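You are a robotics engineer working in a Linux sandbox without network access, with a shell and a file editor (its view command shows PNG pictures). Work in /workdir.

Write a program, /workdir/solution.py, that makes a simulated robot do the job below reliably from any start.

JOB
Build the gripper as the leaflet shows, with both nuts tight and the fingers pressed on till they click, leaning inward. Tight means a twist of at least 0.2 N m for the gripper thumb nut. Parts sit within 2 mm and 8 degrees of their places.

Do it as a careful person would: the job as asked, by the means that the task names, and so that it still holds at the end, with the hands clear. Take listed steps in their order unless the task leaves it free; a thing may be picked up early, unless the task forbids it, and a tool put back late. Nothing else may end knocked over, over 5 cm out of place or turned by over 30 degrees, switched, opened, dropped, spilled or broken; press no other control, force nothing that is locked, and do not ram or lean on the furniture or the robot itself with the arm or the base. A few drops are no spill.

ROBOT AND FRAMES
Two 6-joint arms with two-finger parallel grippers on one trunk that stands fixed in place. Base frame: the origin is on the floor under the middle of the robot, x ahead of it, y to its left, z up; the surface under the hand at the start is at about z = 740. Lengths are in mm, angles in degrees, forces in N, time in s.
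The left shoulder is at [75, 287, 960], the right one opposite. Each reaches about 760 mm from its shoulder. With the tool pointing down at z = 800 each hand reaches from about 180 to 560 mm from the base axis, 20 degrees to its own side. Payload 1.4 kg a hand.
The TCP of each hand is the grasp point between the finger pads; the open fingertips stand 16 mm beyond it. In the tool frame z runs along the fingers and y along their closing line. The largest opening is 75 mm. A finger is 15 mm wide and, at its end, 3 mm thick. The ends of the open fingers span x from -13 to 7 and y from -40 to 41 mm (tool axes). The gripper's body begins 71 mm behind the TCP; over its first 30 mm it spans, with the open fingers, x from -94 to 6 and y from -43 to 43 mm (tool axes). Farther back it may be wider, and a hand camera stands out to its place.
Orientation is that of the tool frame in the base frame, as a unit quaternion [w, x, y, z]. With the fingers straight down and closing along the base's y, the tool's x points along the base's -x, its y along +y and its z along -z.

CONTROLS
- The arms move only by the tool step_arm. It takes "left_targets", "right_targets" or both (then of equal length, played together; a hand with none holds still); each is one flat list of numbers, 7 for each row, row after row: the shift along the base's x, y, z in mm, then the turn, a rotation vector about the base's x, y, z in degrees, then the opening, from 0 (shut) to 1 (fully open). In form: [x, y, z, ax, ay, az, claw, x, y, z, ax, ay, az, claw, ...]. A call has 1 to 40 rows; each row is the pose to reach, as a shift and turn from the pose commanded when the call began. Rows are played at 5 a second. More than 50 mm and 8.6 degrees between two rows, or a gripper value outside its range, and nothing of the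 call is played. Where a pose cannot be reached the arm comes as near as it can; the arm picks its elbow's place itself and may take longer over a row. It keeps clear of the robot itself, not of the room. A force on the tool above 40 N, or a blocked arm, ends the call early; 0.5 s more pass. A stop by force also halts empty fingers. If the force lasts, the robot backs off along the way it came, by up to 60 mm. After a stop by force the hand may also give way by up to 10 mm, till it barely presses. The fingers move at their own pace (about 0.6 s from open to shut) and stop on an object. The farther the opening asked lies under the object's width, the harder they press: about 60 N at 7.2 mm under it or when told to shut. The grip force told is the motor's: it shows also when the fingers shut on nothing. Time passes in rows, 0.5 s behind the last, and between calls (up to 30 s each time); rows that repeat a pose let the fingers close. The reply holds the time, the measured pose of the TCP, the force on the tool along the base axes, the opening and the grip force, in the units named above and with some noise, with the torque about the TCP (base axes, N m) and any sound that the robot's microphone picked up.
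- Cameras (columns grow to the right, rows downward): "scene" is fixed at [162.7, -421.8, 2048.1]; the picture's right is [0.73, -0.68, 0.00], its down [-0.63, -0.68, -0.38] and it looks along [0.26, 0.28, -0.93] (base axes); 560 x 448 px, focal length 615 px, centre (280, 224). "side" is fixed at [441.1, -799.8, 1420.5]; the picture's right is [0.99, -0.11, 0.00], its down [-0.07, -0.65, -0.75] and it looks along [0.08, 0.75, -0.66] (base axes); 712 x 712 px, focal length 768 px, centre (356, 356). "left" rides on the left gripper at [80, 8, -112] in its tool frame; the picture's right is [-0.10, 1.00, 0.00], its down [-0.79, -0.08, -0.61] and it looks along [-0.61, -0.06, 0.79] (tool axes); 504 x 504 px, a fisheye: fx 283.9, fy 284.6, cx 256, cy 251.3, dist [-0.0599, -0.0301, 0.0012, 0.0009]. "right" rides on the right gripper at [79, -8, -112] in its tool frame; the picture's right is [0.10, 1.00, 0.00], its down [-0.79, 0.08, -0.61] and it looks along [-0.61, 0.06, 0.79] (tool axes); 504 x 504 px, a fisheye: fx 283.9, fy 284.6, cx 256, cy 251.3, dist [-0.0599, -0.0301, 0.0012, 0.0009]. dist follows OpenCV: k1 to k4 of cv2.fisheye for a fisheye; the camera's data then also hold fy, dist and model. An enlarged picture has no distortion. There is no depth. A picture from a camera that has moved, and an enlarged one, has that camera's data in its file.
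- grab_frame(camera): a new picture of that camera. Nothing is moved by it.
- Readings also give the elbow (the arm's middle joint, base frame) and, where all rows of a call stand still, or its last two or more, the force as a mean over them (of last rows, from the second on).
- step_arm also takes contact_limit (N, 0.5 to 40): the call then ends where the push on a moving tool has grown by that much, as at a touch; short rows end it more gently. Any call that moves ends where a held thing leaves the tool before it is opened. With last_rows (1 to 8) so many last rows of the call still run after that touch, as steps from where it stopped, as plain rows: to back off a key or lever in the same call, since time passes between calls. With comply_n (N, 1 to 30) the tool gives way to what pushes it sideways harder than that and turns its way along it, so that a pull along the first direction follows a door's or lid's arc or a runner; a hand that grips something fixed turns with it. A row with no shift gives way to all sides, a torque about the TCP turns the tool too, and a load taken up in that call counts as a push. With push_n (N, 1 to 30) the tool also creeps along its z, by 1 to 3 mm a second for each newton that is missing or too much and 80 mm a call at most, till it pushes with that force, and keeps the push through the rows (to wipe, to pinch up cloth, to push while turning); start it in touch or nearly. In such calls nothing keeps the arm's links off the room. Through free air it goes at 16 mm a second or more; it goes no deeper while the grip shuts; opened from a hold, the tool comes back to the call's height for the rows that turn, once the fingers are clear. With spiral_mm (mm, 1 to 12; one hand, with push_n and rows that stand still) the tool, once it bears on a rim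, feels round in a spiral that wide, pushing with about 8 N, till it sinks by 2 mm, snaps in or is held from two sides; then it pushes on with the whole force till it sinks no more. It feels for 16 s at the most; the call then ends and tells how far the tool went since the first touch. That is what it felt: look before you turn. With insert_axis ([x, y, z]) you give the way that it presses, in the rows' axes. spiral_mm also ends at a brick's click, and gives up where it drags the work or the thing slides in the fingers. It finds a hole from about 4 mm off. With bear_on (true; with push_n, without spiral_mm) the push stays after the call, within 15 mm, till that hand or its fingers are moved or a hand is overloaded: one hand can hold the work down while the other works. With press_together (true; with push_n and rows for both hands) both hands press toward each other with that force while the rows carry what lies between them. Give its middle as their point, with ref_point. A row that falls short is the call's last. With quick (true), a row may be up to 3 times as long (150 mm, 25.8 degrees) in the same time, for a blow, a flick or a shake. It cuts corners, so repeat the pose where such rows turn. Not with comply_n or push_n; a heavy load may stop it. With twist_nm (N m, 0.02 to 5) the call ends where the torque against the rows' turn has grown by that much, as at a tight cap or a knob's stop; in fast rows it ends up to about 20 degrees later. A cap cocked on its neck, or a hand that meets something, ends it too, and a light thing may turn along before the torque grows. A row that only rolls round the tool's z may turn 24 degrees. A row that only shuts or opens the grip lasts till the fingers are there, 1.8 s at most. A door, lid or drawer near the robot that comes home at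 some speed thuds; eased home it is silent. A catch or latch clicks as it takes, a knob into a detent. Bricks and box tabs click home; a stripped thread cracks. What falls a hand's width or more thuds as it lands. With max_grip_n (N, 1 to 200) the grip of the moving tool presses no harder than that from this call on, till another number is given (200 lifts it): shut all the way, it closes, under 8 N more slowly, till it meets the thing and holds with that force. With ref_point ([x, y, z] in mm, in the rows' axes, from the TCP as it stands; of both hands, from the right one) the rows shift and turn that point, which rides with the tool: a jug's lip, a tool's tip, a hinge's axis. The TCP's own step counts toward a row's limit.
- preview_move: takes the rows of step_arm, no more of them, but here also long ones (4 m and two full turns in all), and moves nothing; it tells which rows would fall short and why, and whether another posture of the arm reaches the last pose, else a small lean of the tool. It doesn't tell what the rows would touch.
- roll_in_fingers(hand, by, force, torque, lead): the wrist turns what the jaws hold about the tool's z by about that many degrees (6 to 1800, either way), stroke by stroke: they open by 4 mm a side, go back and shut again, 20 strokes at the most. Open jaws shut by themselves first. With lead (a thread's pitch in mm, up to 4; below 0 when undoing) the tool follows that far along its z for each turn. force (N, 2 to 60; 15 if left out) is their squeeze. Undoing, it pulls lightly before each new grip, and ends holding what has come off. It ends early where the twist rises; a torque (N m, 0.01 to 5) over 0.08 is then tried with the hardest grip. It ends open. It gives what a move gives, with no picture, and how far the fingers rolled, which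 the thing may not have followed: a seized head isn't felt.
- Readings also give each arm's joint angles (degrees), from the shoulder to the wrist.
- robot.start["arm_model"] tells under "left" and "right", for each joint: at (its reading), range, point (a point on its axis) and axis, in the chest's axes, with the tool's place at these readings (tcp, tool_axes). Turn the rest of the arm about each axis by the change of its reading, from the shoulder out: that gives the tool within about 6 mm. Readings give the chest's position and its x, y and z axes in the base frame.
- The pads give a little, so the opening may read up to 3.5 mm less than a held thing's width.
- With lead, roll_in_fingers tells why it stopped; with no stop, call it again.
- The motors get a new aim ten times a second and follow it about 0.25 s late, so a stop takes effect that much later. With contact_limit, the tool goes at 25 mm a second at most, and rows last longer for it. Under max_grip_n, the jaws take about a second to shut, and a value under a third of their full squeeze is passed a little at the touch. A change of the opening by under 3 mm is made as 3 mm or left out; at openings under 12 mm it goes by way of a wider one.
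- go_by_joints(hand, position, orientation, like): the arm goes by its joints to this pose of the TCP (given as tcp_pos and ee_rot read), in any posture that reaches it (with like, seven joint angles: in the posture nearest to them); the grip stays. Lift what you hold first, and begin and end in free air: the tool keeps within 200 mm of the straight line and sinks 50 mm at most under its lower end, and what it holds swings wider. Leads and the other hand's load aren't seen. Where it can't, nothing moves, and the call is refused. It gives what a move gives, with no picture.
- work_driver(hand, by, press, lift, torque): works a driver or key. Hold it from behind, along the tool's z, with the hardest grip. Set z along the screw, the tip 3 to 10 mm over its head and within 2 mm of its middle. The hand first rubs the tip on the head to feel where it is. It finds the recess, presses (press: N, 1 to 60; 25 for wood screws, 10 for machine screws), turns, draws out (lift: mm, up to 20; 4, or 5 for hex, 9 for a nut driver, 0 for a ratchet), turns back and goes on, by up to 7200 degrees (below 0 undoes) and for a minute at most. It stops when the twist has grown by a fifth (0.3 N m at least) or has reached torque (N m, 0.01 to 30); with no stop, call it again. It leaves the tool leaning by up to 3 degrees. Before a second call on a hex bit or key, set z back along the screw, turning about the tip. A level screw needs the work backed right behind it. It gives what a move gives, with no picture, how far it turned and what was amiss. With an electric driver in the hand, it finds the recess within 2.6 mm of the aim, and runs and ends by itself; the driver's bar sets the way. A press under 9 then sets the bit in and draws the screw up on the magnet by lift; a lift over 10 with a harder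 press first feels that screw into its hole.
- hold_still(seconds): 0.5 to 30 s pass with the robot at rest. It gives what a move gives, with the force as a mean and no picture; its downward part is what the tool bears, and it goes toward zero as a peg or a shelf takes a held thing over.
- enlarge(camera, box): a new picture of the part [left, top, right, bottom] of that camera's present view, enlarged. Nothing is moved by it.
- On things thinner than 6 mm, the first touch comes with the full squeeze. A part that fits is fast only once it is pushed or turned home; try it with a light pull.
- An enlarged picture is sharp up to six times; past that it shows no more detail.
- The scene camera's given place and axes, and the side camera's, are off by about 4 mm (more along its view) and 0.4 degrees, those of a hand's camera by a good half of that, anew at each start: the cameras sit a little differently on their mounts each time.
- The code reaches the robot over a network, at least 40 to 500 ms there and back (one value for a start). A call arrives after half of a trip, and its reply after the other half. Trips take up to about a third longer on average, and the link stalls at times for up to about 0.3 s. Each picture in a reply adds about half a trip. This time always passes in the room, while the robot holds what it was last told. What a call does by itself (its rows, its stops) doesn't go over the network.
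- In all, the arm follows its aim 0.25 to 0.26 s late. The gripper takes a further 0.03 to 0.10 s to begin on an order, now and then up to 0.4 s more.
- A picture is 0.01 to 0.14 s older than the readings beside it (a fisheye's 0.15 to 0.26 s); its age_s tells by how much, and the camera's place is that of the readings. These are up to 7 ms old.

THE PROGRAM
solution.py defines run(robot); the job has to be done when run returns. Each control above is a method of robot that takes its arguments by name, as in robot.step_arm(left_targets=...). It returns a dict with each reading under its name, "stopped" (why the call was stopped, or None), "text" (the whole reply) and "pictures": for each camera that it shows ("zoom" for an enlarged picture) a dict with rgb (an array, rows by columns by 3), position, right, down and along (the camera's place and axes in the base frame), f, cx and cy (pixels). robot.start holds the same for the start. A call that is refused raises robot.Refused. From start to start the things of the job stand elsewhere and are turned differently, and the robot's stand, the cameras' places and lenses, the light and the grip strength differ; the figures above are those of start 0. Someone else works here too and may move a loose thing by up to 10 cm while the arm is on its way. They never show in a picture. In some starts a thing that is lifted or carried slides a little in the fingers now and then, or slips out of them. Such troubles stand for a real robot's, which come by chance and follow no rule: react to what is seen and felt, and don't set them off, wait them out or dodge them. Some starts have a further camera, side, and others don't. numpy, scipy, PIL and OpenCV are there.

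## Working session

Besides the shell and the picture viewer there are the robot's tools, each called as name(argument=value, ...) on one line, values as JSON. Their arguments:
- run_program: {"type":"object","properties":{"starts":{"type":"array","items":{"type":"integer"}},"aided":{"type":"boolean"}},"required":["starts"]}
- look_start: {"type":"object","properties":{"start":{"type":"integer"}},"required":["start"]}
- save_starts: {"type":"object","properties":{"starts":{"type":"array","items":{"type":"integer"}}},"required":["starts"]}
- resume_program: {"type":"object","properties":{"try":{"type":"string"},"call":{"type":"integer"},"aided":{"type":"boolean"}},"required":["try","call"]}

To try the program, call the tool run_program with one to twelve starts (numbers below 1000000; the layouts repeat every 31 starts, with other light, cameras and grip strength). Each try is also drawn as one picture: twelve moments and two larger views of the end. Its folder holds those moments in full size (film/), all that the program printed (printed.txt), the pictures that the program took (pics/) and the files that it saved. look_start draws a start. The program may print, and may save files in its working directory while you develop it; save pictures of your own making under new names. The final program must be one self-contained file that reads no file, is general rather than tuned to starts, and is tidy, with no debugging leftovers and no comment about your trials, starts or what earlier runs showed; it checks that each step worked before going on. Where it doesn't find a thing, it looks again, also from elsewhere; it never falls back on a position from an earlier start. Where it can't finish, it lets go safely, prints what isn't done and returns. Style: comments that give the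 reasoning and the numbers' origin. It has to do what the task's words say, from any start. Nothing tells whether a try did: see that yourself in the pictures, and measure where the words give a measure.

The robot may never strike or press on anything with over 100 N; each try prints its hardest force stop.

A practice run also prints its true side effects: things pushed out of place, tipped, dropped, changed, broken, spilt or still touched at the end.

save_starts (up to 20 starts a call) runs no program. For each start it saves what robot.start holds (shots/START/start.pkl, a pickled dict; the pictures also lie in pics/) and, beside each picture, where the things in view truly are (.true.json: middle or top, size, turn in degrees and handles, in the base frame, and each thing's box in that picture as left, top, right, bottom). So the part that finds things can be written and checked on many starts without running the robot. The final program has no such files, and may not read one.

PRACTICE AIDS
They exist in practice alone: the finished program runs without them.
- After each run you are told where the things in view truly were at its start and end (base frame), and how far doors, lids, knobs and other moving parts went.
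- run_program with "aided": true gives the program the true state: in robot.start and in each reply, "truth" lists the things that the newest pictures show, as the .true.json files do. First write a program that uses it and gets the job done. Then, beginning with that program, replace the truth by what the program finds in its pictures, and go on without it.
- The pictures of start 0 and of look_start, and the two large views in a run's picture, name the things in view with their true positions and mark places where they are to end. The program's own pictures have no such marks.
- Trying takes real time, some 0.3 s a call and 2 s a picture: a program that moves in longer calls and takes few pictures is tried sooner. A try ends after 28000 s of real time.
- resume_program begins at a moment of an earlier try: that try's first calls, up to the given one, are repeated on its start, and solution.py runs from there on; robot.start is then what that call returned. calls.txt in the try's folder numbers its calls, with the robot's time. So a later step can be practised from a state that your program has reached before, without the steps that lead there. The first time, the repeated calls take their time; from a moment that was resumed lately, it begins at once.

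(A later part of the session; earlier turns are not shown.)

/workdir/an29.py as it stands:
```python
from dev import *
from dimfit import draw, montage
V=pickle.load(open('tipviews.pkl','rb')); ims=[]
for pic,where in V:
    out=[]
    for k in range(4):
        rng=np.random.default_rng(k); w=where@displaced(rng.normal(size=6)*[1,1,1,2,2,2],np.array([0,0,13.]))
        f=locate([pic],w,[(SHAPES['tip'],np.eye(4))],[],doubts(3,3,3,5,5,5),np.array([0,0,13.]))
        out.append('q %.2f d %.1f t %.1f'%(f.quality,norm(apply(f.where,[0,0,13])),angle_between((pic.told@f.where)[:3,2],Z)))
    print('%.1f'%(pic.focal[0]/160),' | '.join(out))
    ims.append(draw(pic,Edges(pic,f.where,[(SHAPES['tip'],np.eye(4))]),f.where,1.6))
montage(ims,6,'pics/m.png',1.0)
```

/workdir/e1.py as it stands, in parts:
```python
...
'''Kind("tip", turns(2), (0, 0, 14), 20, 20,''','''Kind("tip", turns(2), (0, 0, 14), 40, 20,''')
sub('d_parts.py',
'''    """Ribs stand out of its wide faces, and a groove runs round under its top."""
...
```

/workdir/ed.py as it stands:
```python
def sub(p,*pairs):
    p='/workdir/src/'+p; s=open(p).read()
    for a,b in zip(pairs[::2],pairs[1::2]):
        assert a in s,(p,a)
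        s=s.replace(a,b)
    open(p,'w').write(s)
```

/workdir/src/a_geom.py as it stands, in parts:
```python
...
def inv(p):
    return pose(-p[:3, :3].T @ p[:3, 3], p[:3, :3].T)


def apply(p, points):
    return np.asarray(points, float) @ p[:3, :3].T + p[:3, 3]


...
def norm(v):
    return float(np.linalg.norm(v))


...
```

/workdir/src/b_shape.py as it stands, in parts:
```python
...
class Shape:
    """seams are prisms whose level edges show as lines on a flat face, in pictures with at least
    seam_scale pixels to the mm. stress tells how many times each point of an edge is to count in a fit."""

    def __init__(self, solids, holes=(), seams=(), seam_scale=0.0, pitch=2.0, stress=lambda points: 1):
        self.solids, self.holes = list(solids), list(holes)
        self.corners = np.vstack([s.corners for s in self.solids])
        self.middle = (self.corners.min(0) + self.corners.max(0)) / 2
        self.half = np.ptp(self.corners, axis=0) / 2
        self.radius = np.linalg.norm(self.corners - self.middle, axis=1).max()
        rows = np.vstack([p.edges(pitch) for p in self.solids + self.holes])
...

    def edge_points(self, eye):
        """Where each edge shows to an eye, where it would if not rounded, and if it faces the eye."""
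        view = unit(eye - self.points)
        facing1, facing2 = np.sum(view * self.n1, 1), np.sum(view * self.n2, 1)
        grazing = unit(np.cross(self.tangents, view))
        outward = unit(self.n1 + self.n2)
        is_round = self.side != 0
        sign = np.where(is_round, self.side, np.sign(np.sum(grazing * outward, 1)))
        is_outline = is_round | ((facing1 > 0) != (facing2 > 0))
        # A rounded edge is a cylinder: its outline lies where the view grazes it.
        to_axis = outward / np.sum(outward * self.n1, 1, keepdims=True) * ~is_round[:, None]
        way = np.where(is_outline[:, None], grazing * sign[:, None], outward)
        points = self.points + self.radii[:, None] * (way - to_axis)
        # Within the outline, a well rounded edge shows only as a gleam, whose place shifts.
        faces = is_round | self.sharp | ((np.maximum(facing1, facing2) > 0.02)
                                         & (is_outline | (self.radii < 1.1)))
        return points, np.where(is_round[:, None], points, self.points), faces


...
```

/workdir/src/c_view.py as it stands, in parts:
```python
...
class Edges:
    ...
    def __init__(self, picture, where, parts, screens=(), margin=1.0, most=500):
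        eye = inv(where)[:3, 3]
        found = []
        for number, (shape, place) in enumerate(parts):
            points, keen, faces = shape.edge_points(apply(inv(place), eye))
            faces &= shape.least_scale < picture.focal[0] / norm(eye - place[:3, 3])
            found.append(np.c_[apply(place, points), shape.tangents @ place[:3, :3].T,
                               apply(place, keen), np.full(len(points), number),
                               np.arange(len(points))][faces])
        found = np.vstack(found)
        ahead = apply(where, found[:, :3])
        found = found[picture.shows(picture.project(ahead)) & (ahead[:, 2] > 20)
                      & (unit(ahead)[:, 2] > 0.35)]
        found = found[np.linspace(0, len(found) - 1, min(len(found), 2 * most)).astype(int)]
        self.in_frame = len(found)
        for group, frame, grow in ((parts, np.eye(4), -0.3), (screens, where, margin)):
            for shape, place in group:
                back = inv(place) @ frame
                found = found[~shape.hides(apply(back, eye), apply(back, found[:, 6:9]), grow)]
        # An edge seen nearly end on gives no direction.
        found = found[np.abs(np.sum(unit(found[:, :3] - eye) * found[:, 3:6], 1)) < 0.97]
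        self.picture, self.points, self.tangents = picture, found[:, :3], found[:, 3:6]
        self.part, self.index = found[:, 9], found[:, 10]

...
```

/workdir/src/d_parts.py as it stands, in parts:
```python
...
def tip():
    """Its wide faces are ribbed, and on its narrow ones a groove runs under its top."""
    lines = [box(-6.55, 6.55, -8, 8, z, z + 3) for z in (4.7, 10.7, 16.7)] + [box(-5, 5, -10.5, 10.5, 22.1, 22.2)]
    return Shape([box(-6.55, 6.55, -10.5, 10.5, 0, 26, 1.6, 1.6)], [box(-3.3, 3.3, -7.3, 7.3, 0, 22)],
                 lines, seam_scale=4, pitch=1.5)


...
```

View /workdir/pics/m.png

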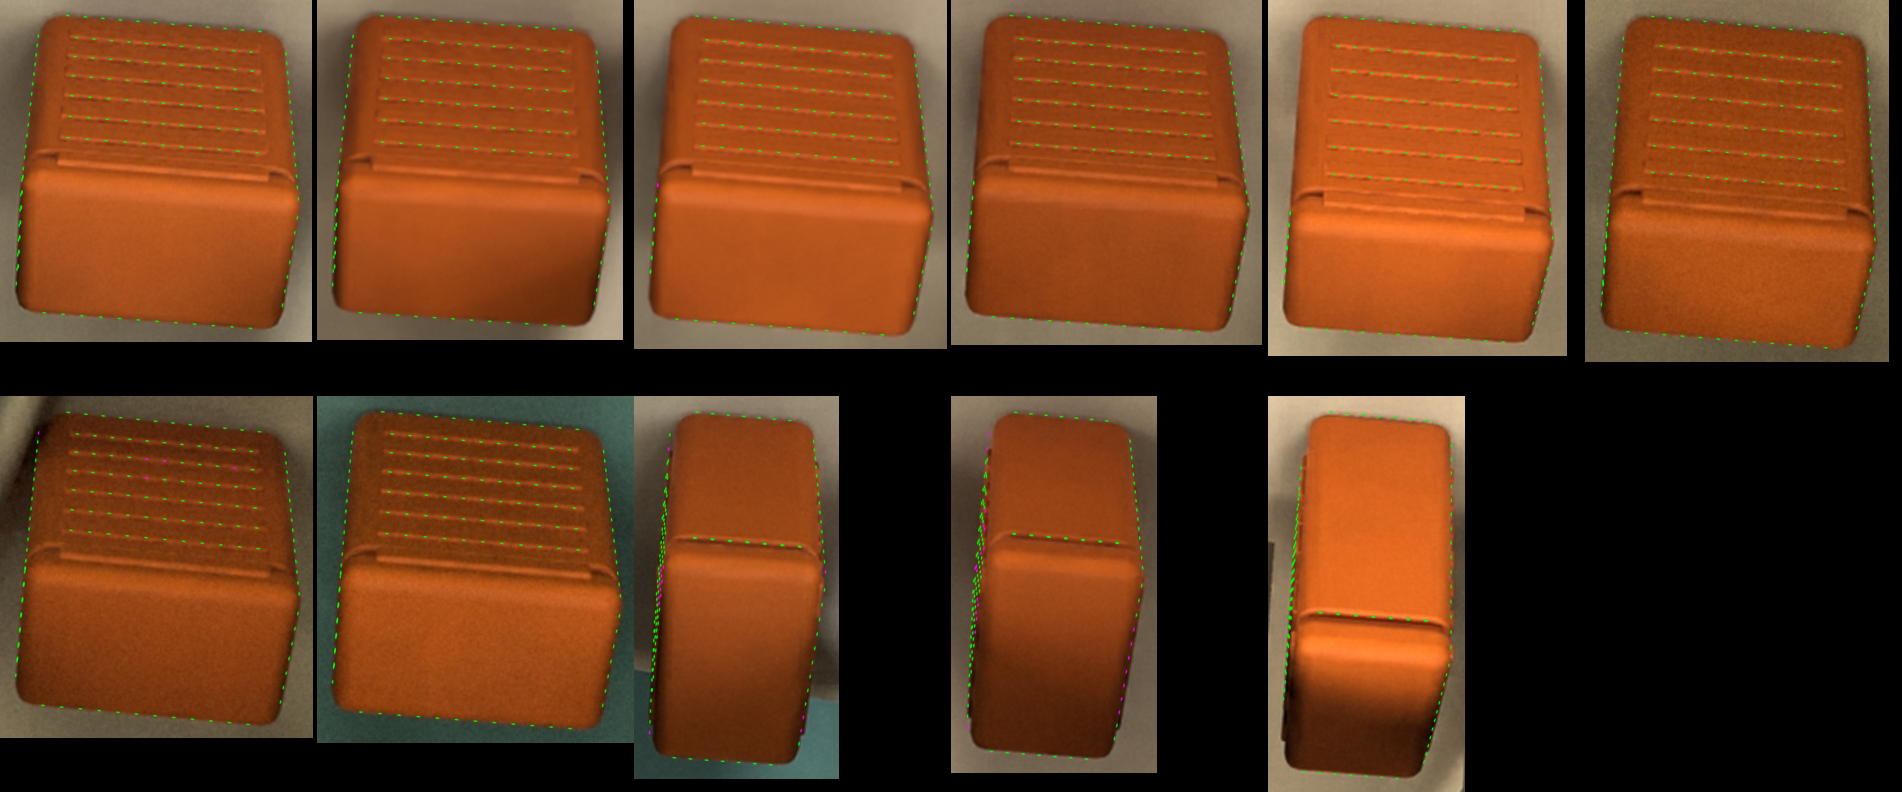

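```bash
cd /workdir; python - <<'E'
from ed import sub
sub('c_view.py','''            points, keen, faces = shape.edge_points(apply(inv(place), eye))
            faces &= shape.least_scale < picture.focal[0] / norm(eye - place[:3, 3])
''','''            points, keen, faces = shape.edge_points(apply(inv(place), eye), picture.focal[0])
''')
sub('b_shape.py','''    def edge_points(self, eye):
        """Where each edge shows to an eye, where it would if not rounded, and if it faces the eye."""''',
'''    def edge_points(self, eye, focal):
        """Where each edge shows to an eye, where it would if not rounded, and if it can be seen."""''',
'''        return points, np.where(is_round[:, None], points, self.points), faces''',
'''        faces &= self.least_scale <= np.maximum(facing1, 0) * focal / norm(eye - self.middle)
        return points, np.where(is_round[:, None], points, self.points), faces''',
'''in pictures with at least
    seam_scale pixels to the mm. stress''','''where that has at least
    seam_scale pixels to the mm. stress''')
sub('d_parts.py','seam_scale=4','seam_scale=1.7')
E
grep -n "edge_points" src/*.py; python an29.py; cat src/l_find.py
```

```text
src/b_shape.py:158:    def edge_points(self, eye, focal):
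src/c_view.py:98:            points, keen, faces = shape.edge_points(apply(inv(place), eye), picture.focal[0])
7.2 q 0.68 d 152.4 t 7.0 | q 0.66 d 152.3 t 6.9 | q 0.63 d 152.7 t 20.8 | q 0.67 d 152.4 t 7.0
7.1 q 0.65 d 152.5 t 3.6 | q 0.65 d 152.4 t 3.6 | q 0.65 d 152.4 t 3.5 | q 0.66 d 152.5 t 3.7
7.3 q 0.59 d 153.1 t 2.9 | q 0.62 d 152.7 t 2.7 | q 0.61 d 152.8 t 2.7 | q 0.59 d 153.1 t 2.9
7.3 q 0.65 d 154.7 t 2.4 | q 0.66 d 154.7 t 2.5 | q 0.65 d 154.7 t 2.4 | q 0.66 d 154.8 t 2.5
6.8 q 0.68 d 150.2 t 3.1 | q 0.66 d 149.9 t 2.7 | q 0.67 d 150.0 t 2.7 | q 0.68 d 150.2 t 3.1
7.1 q 0.65 d 153.3 t 1.7 | q 0.64 d 153.3 t 1.7 | q 0.64 d 153.2 t 1.6 | q 0.65 d 153.3 t 1.7
7.5 q 0.61 d 158.4 t 3.2 | q 0.61 d 158.3 t 3.1 | q 0.66 d 158.0 t 3.0 | q 0.61 d 158.3 t 3.1
7.4 q 0.65 d 154.3 t 0.1 | q 0.66 d 154.3 t 0.1 | q 0.65 d 154.3 t 0.1 | q 0.65 d 154.3 t 0.1
6.6 q 0.70 d 152.3 t 6.4 | q 0.71 d 152.8 t 6.2 | q 0.71 d 152.8 t 6.2 | q 0.71 d 152.5 t 6.3
6.5 q 0.73 d 151.8 t 1.3 | q 0.73 d 151.8 t 1.3 | q 0.73 d 151.8 t 1.3 | q 0.73 d 151.8 t 1.3
6.2 q 0.71 d 142.2 t 3.2 | q 0.82 d 143.2 t 3.0 | q 0.83 d 143.2 t 3.0 | q 0.83 d 143.2 t 3.0
from k_skill import *
# ---------------------------------------------------------------------------------------------
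# Finding things anew: by their colours and outlines in a view of the table from above, and then
# by their edges
# ---------------------------------------------------------------------------------------------
MAT_COLOUR = np.array([-0.41, 0.12, -0.31])      # red, blue and brightness, as TopView.paint has them
PAINTS = {"body": "light", "servo": "dark", "spacer": "brass", "frame": "blue", "pinion": "brass",
          "slider": "light", "cover": "dark", "nut": "brass", "finger": "light", "tip": "orange"}


class TopView:
    """Pictures of one camera, thrown onto the table's plane. Rows run along x, columns along y."""

    def __init__(self, camera, pictures, low, high, pitch, farthest=np.inf):
        self.eye, self.low, self.pitch = camera[:3, 3], np.array(low, float), pitch
        cells = np.stack(np.meshgrid(*(np.arange(n) for n in (high - self.low) / pitch), indexing="ij"), -1)
        self.points = self.point(cells)
        self.rgb, self.seen = np.zeros(self.points.shape, np.float32), np.zeros(cells.shape[:2], bool)
        ahead = apply(inv(camera), self.points)
        for picture in pictures:
            pixels = picture.project(ahead)
            shown = picture.shows(pixels, 2) & (ahead[..., 2] > 20) & (np.linalg.norm(ahead, axis=-1) < farthest)
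            smooth = cv2.GaussianBlur(picture.rgb.astype(np.float32), (0, 0), 0.7)
            self.rgb[shown] = cv2.remap(smooth, pixels.astype(np.float32), None, cv2.INTER_LINEAR)[shown]
            self.seen |= shown
        # The mat is green; all else here is grey or has at least as much red as green, or is blue.
        r, g, b = np.moveaxis(self.rgb + 1, -1, 0)
        self.is_mat = self.seen & (g - r > 0.08 * (r + g + b)) & (b < 1.3 * g)

    def point(self, cell):
        flat = self.low + self.pitch * np.asarray(cell, float)
        return np.concatenate([flat, np.full(flat.shape[:-1] + (1,), MAT_Z + TRAY_FLOOR)], -1)

    def cells(self, points):
        """Where points of the room show."""
        flat = self.eye[:2] + (points[:, :2] - self.eye[:2]) * (
            (self.eye[2] - MAT_Z - TRAY_FLOOR) / (self.eye[2] - points[:, 2:]))
        return (flat - self.low) / self.pitch

    def outline(self, parts, first=(0, 0), size=None):
        """For each cell of the view, or of a window in it, which of some (shape, pose) covers it:
        the uppermost, counted from 1."""
        covered = np.zeros(self.seen.shape if size is None else size, np.uint8)
        solids = [(number, apply(place, solid.corners))
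                  for number, (shape, place) in enumerate(parts, 1) for solid in shape.solids]
        for number, corners in sorted(solids, key=lambda solid: solid[1][:, 2].max()):
            cells = np.round(16 * (self.cells(corners) - first)[:, ::-1]).astype(np.int32)
            cv2.fillConvexPoly(covered, cv2.convexHull(cells), number, shift=4)
        return covered

    def blank(self, cells, colours):
        """Takes these colours out of some cells and out of their next neighbours."""
        self.paints[(cv2.dilate(np.uint8(cells), np.ones((5, 5))) > 0) & np.isin(self.paints, colours)] = ""

    def paint(self, trays):
        """Sorts the cells by colour. Colours are taken as logarithms and against the trays' beige,
        which takes out the light and the camera's cast; the limits lie between the clusters that
        the parts form in enlarged pictures."""
        r, g, b = np.moveaxis(np.log(self.rgb + 8), -1, 0)
        colours = np.stack([r - g, b - g, (r + g + b) / 3], -1)
        in_tray = self.seen & (self.outline([(tray.shape, tray.pose) for tray in trays]) > 0)
        colours -= np.median(colours[self.is_mat], 0) - MAT_COLOUR
        is_beige = in_tray & (np.abs(colours[..., :2]).max(-1) < 0.06)
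        if is_beige.sum() > 2000:
            colours[..., :2] -= np.median(colours[is_beige], 0)[:2]
        red, blue, bright = np.moveaxis(colours, -1, 0)
        is_mat = (red < -0.22) & (blue < 0.3)
        greyness = blue + 0.3 * red      # nil for beige, for the mat and for blends of the two
        # The light falls off across the table; shadows are left out of the reckoning of that.
        is_plain = is_lit = self.seen & (is_mat | is_beige & (greyness < 0.02))
        plain = bright - MAT_COLOUR[2] * is_mat
        for _ in range(3):
            total, share = (cv2.blur(np.float32(v * is_lit), (201, 201)) for v in (plain, 1))
            light = total / np.maximum(share, 0.01)
            is_lit = is_plain & (plain > light - 0.05)
        bright = bright - light
        rules = {"blue": blue > 0.3,
                 "mat": is_mat,
                 "brass": (blue < -0.2) & (red < -0.55 * blue),
                 "orange": (blue < -0.2) & (red < -1.8 * blue),
                 "dark": (red > 0.15) | (bright < -0.5) & (greyness > 0.03),
                 "light": (greyness > 0.035) | (bright > 0.12) & (greyness > 0.015) | ~in_tray}
        self.paints = np.select([~self.seen, *rules.values()], ["", *rules], "beige")


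def guess_trays(onlooker, picture):
    """The two places where a tray's outline is best filled with something else and ringed by mat."""
    view = TopView(onlooker.camera.pose, [picture], (250, -800), (850, 800), 4.0)
    other = (view.seen * (1 - 2.0 * view.is_mat)).astype(np.float32)
    offsets = np.stack(np.meshgrid(*[np.arange(-38, 39) * view.pitch] * 2, indexing="ij"), -1)
    yaws, scores = np.arange(-99, -80, 3.0), []
    for yaw in yaws:
        outside = (np.abs(offsets @ rot(Z * yaw)[:2, :2]) - SHAPES["tray"].half[:2]).max(-1)
        pattern = np.where(np.abs(outside) < 14, -np.sign(outside), 0.2 * (outside < 0))
        scores.append(cv2.filter2D(other, -1, pattern.astype(np.float32), borderType=cv2.BORDER_CONSTANT))
    # The trays stand on the mat between the robot's stand and the leaflet.
    scores, places = np.array(scores) - 1e4 * (np.abs(view.points[..., 0] - 500) > 130), []
    for _ in range(2):
        k, *cell = np.unravel_index(scores.argmax(), scores.shape)
        places.append(level(*view.point(cell)[:2], MAT_Z, yaws[k]))
        scores[:, np.linalg.norm(view.points - view.point(cell), axis=-1) < 400] = -1e5
    return sorted(places, key=lambda place: -place[1, 3])



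def colours_of(scene, thing):
    return [PAINTS[t.name] for t in (thing, *scene.children(thing))]


def ground(scene, view, cell, name):
    """The point under a part whose middle shows in that cell: on the table, or on what is built."""
    far = view.point(cell)
    way = (view.eye - far) / (view.eye - far)[2]
    if not scene.body.is_lost:
        points = far + np.arange(90, 10, -0.5)[:, None] * way - 8 * Z
        hits = np.any([shape.contains(apply(inv(place), points))
                       for shape, place in scene.shapes_of(scene.body, scene.body.pose)], 0)
        if hits.any():
            return points[hits.argmax()]
    return far + way * (scene.floor(far + 8 * way, name) - far[2])


def outline_matches(scene, view, thing, patch):
    """The ways in which the thing may lie in a patch of cells, as (score, pose). The score is near
    1 where its outline is filled with its colour, has none of that round it and covers the patch."""
    cells = np.argwhere(patch)
    middle = ground(scene, view, cells.mean(0), thing.name)
    reach = int(2 * thing.shape.radius / view.pitch) + 30
    first, last = cells.min(0) - reach, cells.max(0) + reach + 1
    paints, patch = (np.pad(a, reach)[first[0] + reach:last[0] + reach, first[1] + reach:last[1] + reach]
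                     for a in (view.paints, patch))
    own = np.isin(paints, colours_of(scene, thing))
    # A slider's shaded sides look like the tray.
    filling = own - 0.6 * (paints == "mat") - (0.1 if thing.name == "slider" else 0.6) * (paints == "beige")
    found = []
    for rest in thing.kind.rests[:1 if thing is scene.body else None]:
        period = 360 / sum((rest @ alike @ inv(rest))[2, 2] > 0.99 for alike in thing.kind.alike)
        ring = []
        for yaw in np.arange(0, period, min(200 / thing.shape.radius, 7.5) if period > 20 else period):
            place = level(*middle, yaw) @ rest
            parts = scene.shapes_of(thing, place)
            spread = view.cells(np.vstack([apply(at, shape.corners) for shape, at in parts]))
            corner, size = np.floor(spread.min(0)).astype(int) - 5, np.ptp(spread, axis=0).astype(int) + 12
            inside = np.float32(view.outline(parts, corner, np.minimum(size, last - first)) > 0)
            if not 0.3 * inside.sum() < len(cells) < 5 * inside.sum():
                continue
            around = cv2.dilate(inside, np.ones((9, 9))) - cv2.dilate(inside, np.ones((3, 3)))
            filled, spilled, covered = (cv2.matchTemplate(np.float32(values), pattern, cv2.TM_CCORR)
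                                        for values, pattern in ((filling, inside), (own, around), (patch, inside)))
            scores = 0.6 * (filled - 0.7 * spilled) / inside.sum() + 0.4 * covered / len(cells)
            best = np.unravel_index(scores.argmax(), scores.shape)
            # The nearer a part is to the eye, the less it has to move for a cell.
            nearness = (view.eye - apply(place, thing.shape.middle))[2] / (view.eye[2] - MAT_Z - TRAY_FLOOR)
            ring.append((scores.max(), shifted(place, np.r_[first + best - corner, 0] * view.pitch * nearness)))
        peaks = [match for k, match in enumerate(ring)
                 if match[0] >= max(ring[k - 1][0], ring[(k + 1) % len(ring)][0], 0.4)]
        found += sorted(peaks, key=lambda match: -match[0])[:int(np.ceil(period / 70))]
    return found


def examine(scene, viewer, view, things, patch):
    """What a patch may be. Tells an enlarged picture of it, and for some names (merit, pose)."""
    matches = [(score, thing, place) for thing in things
               for score, place in outline_matches(scene, view, thing, patch)]
    if not matches:
        return None, {}
    matches.sort(key=lambda match: -match[0])
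    top, thing, place = matches[0]
    middle, radius = apply(place, thing.shape.middle), thing.shape.radius
    picture = viewer.zoom(middle + (radius + 12) * np.vstack([np.eye(3), -np.eye(3)]))
    merits = {}
    for score, thing, place in matches[:16]:
        if score > top - 0.25 and norm(apply(place, thing.shape.middle) - middle) < radius:
            axes = carried(pose(turn=place[:3, :3].T))
            doubt = axes @ doubts(2, 2, 0.3, 0.3, 0.3, 200 / thing.shape.radius) @ axes.T
            fit = locate([picture], inv(viewer.camera.pose) @ place, scene.shapes_of(thing, np.eye(4)),
                         [], doubt, thing.shape.middle)
            note("    hyp", thing.name, score, fit.quality, fit.count, place[:3, 3], place[2, :3], yaw_of(place))
            # Where it is hard to tell, a part is taken to stand upright, as nearly all come.
            merit = fit.quality + 0.5 * score + 0.05 * (place[2, 2] > 0.99)
            if fit.quality > 0.4 and merit > merits.get(thing.name, (0.8,))[0]:
                merits[thing.name] = merit, viewer.camera.pose @ fit.where
    return picture, merits


def search(scene, viewer, view):
    """Looks for the lost parts among the patches of colour that no known thing accounts for."""
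    if view.is_mat.sum() < 2000:
        return
    view.paint(scene.trays)
    known = [thing for thing in scene.things if not (thing.parent is scene.body and scene.body.is_lost)]
    expected = np.array([""] + [PAINTS[thing.name] for thing in known])[
        view.outline([(thing.shape, thing.pose) for thing in known])]
    for colour in set(PAINTS.values()):
        view.blank(expected == colour, [colour])
    lost, sites = scene.lost, []
    for colour in dict.fromkeys(PAINTS[thing.name] for thing in lost):
        things = {thing.name: thing for thing in lost if PAINTS[thing.name] == colour}
        colours = [c for thing in things.values() for c in colours_of(scene, thing)]
        tried = np.zeros(view.seen.shape, bool)
        for _ in range(25):
            left = cv2.medianBlur(np.uint8(np.isin(view.paints, colours) & ~tried), 3)
            left = cv2.morphologyEx(left, cv2.MORPH_OPEN, np.ones((3, 3)))
            count, labels, stats, _ = cv2.connectedComponentsWithStats(left)
            areas = stats[1:, cv2.CC_STAT_AREA] * view.pitch ** 2
            if count < 2 or areas.max() < 70:      # a third of what a spacer covers
                break
            patch = labels == areas.argmax() + 1
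            note("  patch", colour, areas.max(), view.point(np.argwhere(patch).mean(0)))
            picture, merits = examine(scene, viewer, view, things.values(), patch)
            if merits:
                sites.append((picture, merits))
                name = max(merits, key=lambda name: merits[name][0])
                view.blank(view.outline(scene.shapes_of(things[name], merits[name][1])), ["light", "dark", *colours])
            else:
                tried |= patch
    worth = np.array([[merits.get(thing.name, (0,))[0] for _, merits in sites] for thing in lost])
    for row, column in zip(*linear_sum_assignment(worth, maximize=True)) if sites else ():
        if worth[row, column]:
            thing, (picture, merits) = lost[row], sites[column]
            place = merits[thing.name][1]
            foot = apply(place, thing.shape.corners)[:, 2].min()
            is_raised = foot > MAT_Z + 16
            floor = foot if is_raised else scene.floor(apply(place, thing.shape.middle), thing.name)
            thing.lay(resting(thing, place, floor), 15, 4)
            thing.blur(is_raised * thing.in_own_axes(doubts(0, 0, 2, 4, 4, 0), place[:3, 3]))
            if not scene.measure(viewer.camera, [picture], thing, scene.children(thing)):
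                thing.lose()
            note("FOUND", thing.name, worth[row, column], thing.pose[:3, 3], thing.pose[2, :3], yaw_of(thing.pose))


def table_of(scene):
    """The corners of the part of the mat on which things may lie."""
    middle = np.mean([tray.pose[1, 3] for tray in scene.trays])
    return np.array([200, middle - 560]), np.array([690, middle + 560])


def search_from_hand(scene, arm):
    view = TopView(arm.camera.pose, [arm.shoot()], *table_of(scene), 1.0, farthest=520)
    search(scene, arm, view)


def viewpoint(arm, point, height, unlike=None):
    """The easiest upright tool pose over a point, turned well away from another pose if so asked."""
    tools = np.array([within_reach(arm, level(*point[:2], height, yaw) @ pose(turn=rot(Y * 180)))
                      for yaw in range(0, 360, 15)])
    costs = arm.strain(tools) + np.linalg.norm(tools[:, :2, 3] - point[:2], axis=1) / 10
    costs += 2 * (tools[:, :3, 0] @ (arm.pose if unlike is None else -unlike)[:3, 0] * -1)
    return tools[costs.argmin()] if np.isfinite(costs.min()) else None


def find_trays(scene):
    for onlooker in scene.onlookers:
        if any(tray.is_lost for tray in scene.trays):
            for tray, place in zip(scene.trays, guess_trays(onlooker, onlooker.shoot())):
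                if tray.is_lost:
                    tray.lay(place, 15, 3)
                    picture = onlooker.zoom(corners_of(tray, 20))
                    tray.is_lost = not scene.measure(onlooker.camera, [picture], tray, least=0.35)


def survey(scene):
    """Checks that all loose things lie where they are thought to, and looks for those that don't."""
    for arm in scene.arms:
        park(scene, arm)
    first = scene.onlookers[0]
    for thing in scene.trays + scene.children(None):
        if not thing.is_lost and not scene.measure(first.camera, [first.zoom(corners_of(thing, 25))], thing,
                                                   scene.children(thing), thing.sliding(4, 6), LEAST_QUALITY):
            thing.lose()
    find_trays(scene)
    low, high = table_of(scene)
    points = np.array(list(product(*map(np.linspace, low, high, (25, 55)), [MAT_Z])))
    for onlooker in scene.onlookers:
        if scene.lost:
            search(scene, onlooker, TopView(onlooker.camera.pose, onlooker.tiles(points), low, high, 1.0))


def search_with_hands(scene):
    """From over the place where a lost part was last, and then from over all the table."""
    low, high = table_of(scene)
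    last = [thing.pose[:2, 3] for thing in scene.lost if thing.pose[2, 3] > 0]
    for point in last + list(product((500, 300), np.linspace(low[1] + 200, high[1] - 200, 5))):
        arm = scene.arms[int(point[1] < 0)]
        tool = viewpoint(arm, np.array(point), 930)
        if scene.lost and tool is not None:
            park(scene, arm.other)
            travel(scene, arm, tool, MOST_OPENING)
            search_from_hand(scene, arm)
```

```bash
cd /workdir; wc src/*.py; cat src/g_arm.py
```

```text
   104    342   2701 src/a_geom.py
   193   1250   9992 src/b_shape.py
   231   1647  13148 src/c_view.py
   100    746   4932 src/d_parts.py
    79    499   4250 src/e_kin.py
    86    468   3879 src/f_belief.py
   383   2475  19759 src/g_arm.py
   100    805   5845 src/h_grasp.py
   163   1099   8595 src/i_scene.py
   226   1606  11836 src/j_plan.py
   287   1612  12851 src/k_skill.py
   289   1986  16743 src/l_find.py
   463   2516  20526 src/m_job.py
  2704  17051 135057 total
from f_belief import *
# ---------------------------------------------------------------------------------------------
# An arm: where its tool truly is, and how to get it to a true pose in spite of soft joints
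# ---------------------------------------------------------------------------------------------
class Trouble(Exception):
    """A step went wrong and has to be begun anew."""


class Slipped(Trouble):
    pass


class Stopped(Trouble):
    pass


def take_picture(robot, camera, box=None):
    if box is None:
        return Picture(robot.grab_frame(camera=camera)["pictures"][camera])
    return Picture(robot.enlarge(camera=camera, box=[float(round(v)) for v in box])["pictures"]["zoom"])


class Onlooker:
    """A camera that is fixed in the room."""

    def __init__(self, robot, name, belief):
        self.robot, self.name, self.lens = robot, name, Picture(robot.start["pictures"][name])
        self.camera = Frame(belief, None, self.lens.told, doubts(4, 4, 8, 0.4, 0.4, 0.4))

    def shoot(self, box=None):
        return take_picture(self.robot, self.name, box)

    def zoom(self, points):
        size = self.lens.size
        pixels = self.lens.project(apply(inv(self.camera.pose), points))
        half = size / 2 * np.clip((np.ptp(pixels, axis=0) / size).max(), 1 / 6, 1)
        middle = np.clip((pixels.min(0) + pixels.max(0)) / 2, half, size - half)
        return self.shoot(np.r_[middle - half, middle + half])

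    def tiles(self, points):
        """Pictures that together show these points with some 1.5 pixels to the mm."""
        ahead = apply(inv(self.camera.pose), points)
        pixels = self.lens.project(ahead)
        pixels = pixels[self.lens.shows(pixels, 0)]
        size = self.lens.size / np.clip(1.5 * np.median(ahead[:, 2]) / self.lens.focal[0], 1, 6)
        first = np.minimum(pixels.min(0), self.lens.size - size)
        last = np.maximum(pixels.max(0) - size, first)
        counts = np.ceil((last - first) / (0.94 * size)).astype(int) + 1
        corners = np.array(list(product(*map(np.linspace, first, last, counts))))
        return [self.shoot(np.r_[corner, corner + size]) for corner in corners
                if np.all((pixels >= corner) & (pixels <= corner + size), 1).any()]


WANDER = 0.04         # degrees: what the model of the flaws leaves unexplained in a joint
PLAY = 0.15           # degrees: the usual backlash to either side
# Friction holds a joint till its aim leads by a good deal more than these degrees, to either side;
# then it jumps by some 0.4 degrees, which for the elbow is 3 mm at the tool.
STICKING = np.array([0.06, 0.65, 0.2, 0.22, 0.1, 0.18])
STRAIGHTEST = 22.0    # the least that the elbow is to read; it is straight at 14 degrees
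ROW_MM, ROW_DEGREES = 30.0, 7.0      # well within what a row may take
# The robot keeps its hands off its stand. As preview_move tells, that acts like a block that ends
# at this x and z, and like these balls round the hand: x, y, z in the tool frame, and radius.
STAND_X, STAND_Z = 174.0, 857.0
PARK_RADIUS = 230.0
JAW_POINT = np.array([PAD_X, 0, JAW_END])
HAND_BALLS = np.array([[-44, 0, -80, 58], [0, 0, 0, 28], [85, 0, -120, 10], [-44, 0, -165, 23]])


class Arm:
    def __init__(self, robot, hand, belief):
        self.robot, self.hand, self.belief = robot, hand, belief
        self.chain = Chain(robot.start, hand)
        self.side = 1 if hand == "left" else -1
        # The flaws, sized from camera views in many postures: each link is off by a millimetre or
        # two, each joint's zero by some degrees, and each joint sags under load and has backlash.
        links = [block_diag(doubts(1.3, 1.3, 1.3), doubts(0.3, 0.3, 0.3) + 3 ** 2 * np.outer(a, a))
                 for a in self.chain.axes]
        self.span = belief.add(block_diag(*links, doubts(1, 1, 1, 0.3, 0.3, 0.3),
                                          doubts(0.01, 0.1, 0.1, 0.4, 0.4, 0.4), doubts(*[PLAY] * 6)))
        self.wander = belief.add(doubts(*[WANDER] * 6))
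        self.lens = Picture(robot.start["pictures"][hand])
        self.mount = inv(self.chain.tool) @ self.lens.told
        self.camera = Frame(belief, self, self.mount, doubts(2.5, 2.5, 4, 0.3, 0.3, 0.3))
        self.is_calibrated = False
        self.q, self.aim = self.chain.at.copy(), self.chain.at.copy()
        self.slack = np.zeros(6)      # where each joint lies in its backlash, from -1 to 1
        self.width = self.opening = min(robot.start[hand + "_width"], MOST_OPENING)
        self.wound = np.zeros(6)      # where each joint's aim lies within STICKING
        self.pressed, self.free, self.deepest = 0.0, self.lead, np.inf
        self.held_width, self.load, self.point = None, 0.0, JAW_POINT
        self.is_adrift = False        # after a stop the robot's aim is known only roughly
        self.shyness = 20.0           # mm kept from the stand: the readings are off by that much
        self.reply, self.heard = robot.start, []
        self.set_park(0.0)

    def set_park(self, aside):
        """It waits over the mat, with the hand so many mm to the outside of its shoulder."""
        turn = rot(Z * self.side * np.degrees(np.arcsin(aside / PARK_RADIUS)))
        self.parked = pose(self.chain.shoulder * [1, 1, 0] + turn @ [PARK_RADIUS, 0, 990], turn @ rot(Y * 180))

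    # ----- where the tool truly is

    def torques(self, q):
        """Gravity's torque on each joint in N m, from a rough guess of the links' masses in kg."""
        links = self.chain.links(q)
        at = [link[:3, 3] / 1000 for link in links]
        masses = [(1, (at[1] + at[2]) / 2, 1.5), (2, (at[2] + at[3]) / 2, 1.0), (3, at[4], 0.5),
                  (4, at[5], 0.4), (5, apply(links[6], [-44, 0, -90]) / 1000, 0.8), (5, at[6], self.load)]
        moments = np.array([sum(kg * (where - at[j]) for last, where, kg in masses if last >= j)
                            for j in range(6)])
        axes = np.array([link[:3, :3] @ axis for link, axis in zip(links, self.chain.axes)])
        return np.sum(np.cross(moments, -9.81 * Z) * axes, 1)

    def links(self, q):
        flaws = self.belief.mean[self.span].reshape(9, 6)
        extra = flaws[7] * self.torques(q) + flaws[8] * self.slack + self.belief.mean[self.wander]
        return self.chain.links(q + extra, flaws[:7])

    @property
    def pose(self):
        return self.links(self.q)[-1]

    def rates(self, at):
        links, back = self.links(self.q), inv(at)
        joints = self.chain.jacobian(links, at)
        out = np.zeros((6, len(self.belief.mean)))
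        out[:, self.span] = np.hstack([carried(back @ link) for link in links]
                                      + [joints * self.torques(self.q), joints * self.slack])
        out[:, self.wander] = joints
        return out

    @property
    def offsets(self):
        """By how many degrees the joints truly stand beyond their readings."""
        return self.chain.inverse(self.pose)[0] - self.q

    def joints_for(self, tool):
        """The readings at which the tool is truly at that pose, or as near as the arm gets."""
        q = self.chain.inverse(tool)[0] - self.offsets
        low, high = (self.chain.limits + [1.5, -1.5]).T
        low[2] = STRAIGHTEST
        q, is_free = np.clip(q, low, high), np.ones(6, bool)
        for _ in range(6):
            links = self.links(q)
            rates = self.chain.jacobian(links, links[-1]) * is_free
            miss = gap(np.eye(4), inv(links[-1]) @ tool)
            wanted = q + np.linalg.solve(rates.T @ rates + 0.001 * np.eye(6), rates.T @ miss)
            q = np.clip(wanted, low, high)
            is_free &= q == wanted
        return q

    def strain(self, tools, offsets=None):
        """A cost for tool poses near the stand or the end of a joint or of the reach; inf beyond."""
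        q, bend = self.chain.inverse(tools)
        offsets = self.offsets if offsets is None else offsets
        q, bend = q - offsets, np.minimum(bend, bend - offsets[2])
        room = np.minimum(q - self.chain.limits[:, 0], self.chain.limits[:, 1] - q).min(-1)
        balls = tools[..., ::2, :3] @ HAND_BALLS[:, :3].T + tools[..., ::2, 3:] - [[STAND_X], [STAND_Z]]
        spare = (np.linalg.norm(np.maximum(balls, 0), axis=-2) - HAND_BALLS[:, 3]).min(-1) - self.shyness
        cost = (np.maximum(34 - bend, 0) + np.maximum(14 - room, 0) + np.maximum(20 - spare, 0)) / 3
        # Folded up tighter than 135 degrees, the hand nears the arm's own base.
        # A hand with its wrist takes up some 105 mm to all sides of its TCP.
        apart = np.linalg.norm(tools[..., :2, 3] - self.other.parked[:2, 3], axis=-1)
        return np.where((bend > 16) & (bend < 135) & (room > 5) & (spare > 0) & (apart > 230), cost, np.inf)

    def take_joints(self, q):
        change = q - self.q
        self.q = q
        self.slack = np.clip(self.slack - change / PLAY, -1, 1)
        kept = np.exp(-np.abs(change) / 6 - norm(change) / 30)
        self.belief.fade(self.wander, kept, doubts(*WANDER * np.sqrt(1 - kept ** 2)))

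    def read(self, reply):
        """The joint angles come rounded to 0.1 degree; the TCP's reading makes them finer."""
        self.reply, self.width = reply, reply[self.hand + "_width"]
        self.heard += [line for line in reply["text"].splitlines() if line.startswith("heard")]
        w, x, y, z = reply[self.hand + "_ee_rot"]
        told = pose(reply[self.hand + "_tcp_pos"], Rotation.from_quat([x, y, z, w]).as_matrix())
        q = np.array(reply[self.hand + "_joint angles"], float)[JOINTS]
        links = self.chain.links(q)
        weights = 1 / np.array([0.08, 0.08, 0.08, 0.05, 0.05, 0.05])
        rates = self.chain.jacobian(links, links[-1]) * weights[:, None]
        miss = gap(np.eye(4), inv(links[-1]) @ told) * weights
        self.take_joints(q + np.linalg.solve(rates.T @ rates + np.eye(6) / 0.04 ** 2, rates.T @ miss))

    @property
    def force(self):
        return np.array(self.reply[self.hand + "_wrist_force"])

    @property
    def twist(self):
        """The torque on the tool about the upright."""
        return self.reply[self.hand + "_wrist_torque"][2]

    def shoot(self, box=None):
        picture = take_picture(self.robot, self.hand, box)
        q, bend = self.chain.inverse(picture.told @ inv(self.mount))
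        if bend > 20:
            self.take_joints(q)
        return picture

    def zoom(self, points):
        """A picture that is filled by these points of the room. From row 345 down the camera sees
        only its own hand, and near its rim the lens gives no enlargement."""
        size = self.lens.size
        pixels = np.clip(self.lens.project(apply(inv(self.camera.pose), points)), 60, (size[0] - 60, 345))
        half = np.clip(np.ptp(pixels, axis=0).max() / 2 + 14, 42, 190)
        middle = np.clip((pixels.min(0) + pixels.max(0)) / 2, half + 40, size - half - 40)
        return self.shoot(np.r_[middle - half, middle + half])

    # ----- moving

    def play(self, aims, opening=None, pace=1.0, rest=0, **options):
        """Leads the joints' aim through these, in rows as long as pace allows, and rests some rows."""
        if opening is not None:
            self.opening = float(np.clip(opening, 0, MOST_OPENING))
        path = [self.aim]
        for aim in aims:
            start = path[-1]
            tools = [self.chain.forward(start + (aim - start) * s) for s in (0, 0.25, 0.5, 0.75, 1)]
            longest = max(max(norm(g[:3]) / ROW_MM, norm(g[3:]) / ROW_DEGREES)
                          for g in map(gap, tools, tools[1:]))
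            count = max(1, int(np.ceil(4 * longest / pace)))
            path += [start + (aim - start) * (k + 1) / count for k in range(count)]
        path = path[1:] + path[-1:] * rest
        if pace > 1:
            options["quick"] = True
        for first in range(0, len(path), 40):
            rows, origin = path[first:first + 40], self.chain.forward(self.aim)
            for change in np.diff([self.aim, *rows], axis=0):
                self.wound = np.clip(self.wound + change, -STICKING, STICKING)
            targets = [float(v) for q in rows
                       for v in (*gap(origin, self.chain.forward(q)), self.opening / MOST_OPENING)]
            self.read(self.robot.step_arm(**{self.hand + "_targets": targets}, **options))
            is_short = "out of reach" in self.reply["text"]
            self.aim = rows[-1]
            if self.reply["stopped"] or is_short:
                self.aim, self.wound, self.is_adrift = self.q.copy(), np.zeros(6), True
            self.pressed, self.free, self.deepest = 0.0, self.lead, np.inf
            # The pads give by up to 3.5 mm.
            if self.held_width and self.width < max(self.held_width - 5, self.held_width / 4):
                raise Slipped("it slipped out of the fingers")
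            if self.reply["stopped"]:
                raise Stopped(f"the {self.hand} arm was stopped: {self.reply['stopped']}")
            if is_short:
                self.shyness += 10
                raise Trouble(f"the {self.hand} arm doesn't reach there")

    def renew_aim(self):
        """go_by_joints takes a pose of the room, so after it the robot's aim is known again."""
        aim = self.aim if self.load else self.q
        tool = self.chain.forward(aim)
        x, y, z, w = Rotation.from_matrix(tool[:3, :3]).as_quat().tolist()
        try:
            self.read(self.robot.go_by_joints(hand=self.hand, position=tool[:3, 3].tolist(),
                                              orientation=[w, x, y, z], like=np.insert(aim, 2, 0).tolist()))
        except self.robot.Refused:
            return
        self.aim, self.is_adrift = aim, bool(self.reply["stopped"])

    def follow(self, tools, **options):
        """Moves the aim as the tool would have to move, which keeps the lead that the joints'
        friction takes up."""
        self.play([self.aim + self.joints_for(tool) - self.q for tool in tools], **options)

    def glide(self, tool, **options):
        """To a true pose along a straight line."""
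        start = self.pose
        way = gap(start, tool)
        count = int(np.ceil(max(norm(way[:3]) / 12, norm(way[3:]) / 5, 1)))
        self.follow([moved(start, way * (k + 1) / count) for k in range(count)], **options)

    @property
    def pitch_axis(self):
        return self.links(self.q)[1][:3, :3] @ self.chain.axes[1]

    def miss(self, tool, way=Z):
        """What is left to a pose, at the jaws' ends or the held thing's foot: how far down against
        that way, and the rest. Turns under 0.3 degrees are let be: the wrist sticks that much."""
        miss = gap(self.pose @ pose(self.point), tool @ pose(self.point))
        left = -miss[2] / way[2]
        return left, np.r_[miss[:3] + left * way, miss[3:] - np.clip(miss[3:], -0.3, 0.3)]

    @property
    def height(self):
        return apply(self.chain.forward(self.q), self.point)[2]

    def nudge(self, tool, down, way=Z, give=0.0, gain=0.6):
        """One short step of the aim: so far down, and aside toward that pose. The elbow has the
        roughest jumps, so it gets to its last angle early and then rests, for which the tool's
        pitch may give by so many degrees.

        Force readings drown in the joints' friction, so a touch is told by the aim running ahead:
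        pressed counts by how many mm (0.3 to 1.3 N each) since the tool last went down freely."""
        left, aside = self.miss(tool, way)
        links, axis = self.links(self.q), np.r_[way, 0, 0, 0]
        to_joints = np.linalg.inv(self.chain.jacobian(links, pose(apply(links[-1], self.point))))
        step = to_joints @ (aside * np.repeat([gain, min(gain, 0.4)], 3) - down * axis)
        if give:
            pitching = to_joints[:, 3:] @ self.pitch_axis
            whole = to_joints[2] @ (aside - left * axis)
            spared = abs(pitching[2]) * give * (0.4 if left > 8 else 1)
            elbow = (whole - np.clip(whole, -spared, spared)) * np.clip(abs(down) / max(left - 8, 1), 0.4, 0.9)
            elbow = np.clip(elbow, np.clip(STRAIGHTEST + 2 - self.q[2], -2.5, 0), 2.5)
            step += pitching * np.clip((elbow - step[2]) / pitching[2], -3, 3)
        pressed, free, deepest = self.pressed, self.free, min(self.deepest, self.height)
        # A joint that is to turn back first has to be led across its sticking.
        self.play([self.aim + step + (np.abs(step) > 0.03) * (np.sign(step) * STICKING - self.wound)])
        pressed += down - 2 * max(deepest - self.height, 0)
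        if pressed > 0:
            self.pressed, self.free, self.deepest = pressed, free, min(deepest, self.height)

    @property
    def gain(self):
        """A tool that bears on something doesn't follow sideways, and would jump once it is freed."""
        return 0.6 * np.clip(1.5 - self.pressed / 6, 0, 1)

    def approach(self, tool, height, within, way=Z, give=1.0):
        """Down through free air to that height over a pose, steering by the readings. It keeps
        higher while it is off."""
        idle = 0
        for _ in range(30):
            left, aside = self.miss(tool, way)
            left, turn = left - height, np.cross(aside[3:], self.pitch_axis)
            off = max(norm(aside[:3]), 0.7 * norm(turn))
            if left < 1.0 and (off < within or idle >= 4 and off < within + 1.5):
                return
            if self.pressed > 18 or idle > 12:
                break
            idle += left < 1.0
            down = np.clip(min(0.6 * left + 0.6, left - 0.5 * (off - within)), 0, 8 if self.pressed < 6 else 2.5)
            self.nudge(tool, down, way, give, max(self.gain, 0.3))
        self.ease()
        raise Trouble(f"something is in the {self.hand} hand's way")

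    def lower(self, tool, patience, step=1.5, play=0.0, way=Z, give=1.0):
        """Goes down to a pose in short steps, or till the tool is pressed on something by patience
        mm, and tells if it is. It doesn't steer against misses smaller than play."""
        while self.pressed < patience:
            left, aside = self.miss(tool, way)
            if left < 0.5:
                return False
            gain = self.gain * max(0.0, 1 - play / max(norm(aside[:3]), 1e-9))
            self.nudge(tool, min(step, max(1.5, 0.5 * left)), way, give, gain)
        return True

    def slide(self, tool):
        """Pushes the tool, which bears lightly on something, sideways till it sinks or has passed
        over that pose. If it is held sideways, the push is taken back."""
        top, first = self.miss(tool)
        for _ in range(7):
            left, aside = self.miss(tool)
            if left < top - 1 or aside[:2] @ unit(first[:2]) < 0.25:
                return
            self.nudge(shifted(tool, Z * left), 0.3, give=1.5, gain=1.4 / norm(aside[:3]))
        self.ease(2)

    def ease(self, keep=0.0):
        """Takes back the push that has built up, but for keep mm."""
        if self.pressed > keep:
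            free = self.free
            self.relax((free[0] + self.joints_for(shifted(self.pose, -Z * keep)) - self.q, free[1]))
            self.pressed, self.free = keep, free

    @property
    def lead(self):
        return self.aim - self.q, self.wound

    def relax(self, lead):
        """Gives the joints' aim a lead over their readings that it had before."""
        self.play([self.q + lead[0]])
        self.wound, self.free = lead[1], lead

    def open(self, opening):
        self.held_width, self.load, self.point = None, 0.0, JAW_POINT
        self.play([self.aim], opening, rest=1, max_grip_n=200)

    def shut(self, force):
        self.play([self.aim], 0, rest=2, max_grip_n=force)

    def settle(self):
        """Unwinds the joints, so that a jolt doesn't make one jump."""
        self.play([self.aim - 1.5 * self.wound])
```

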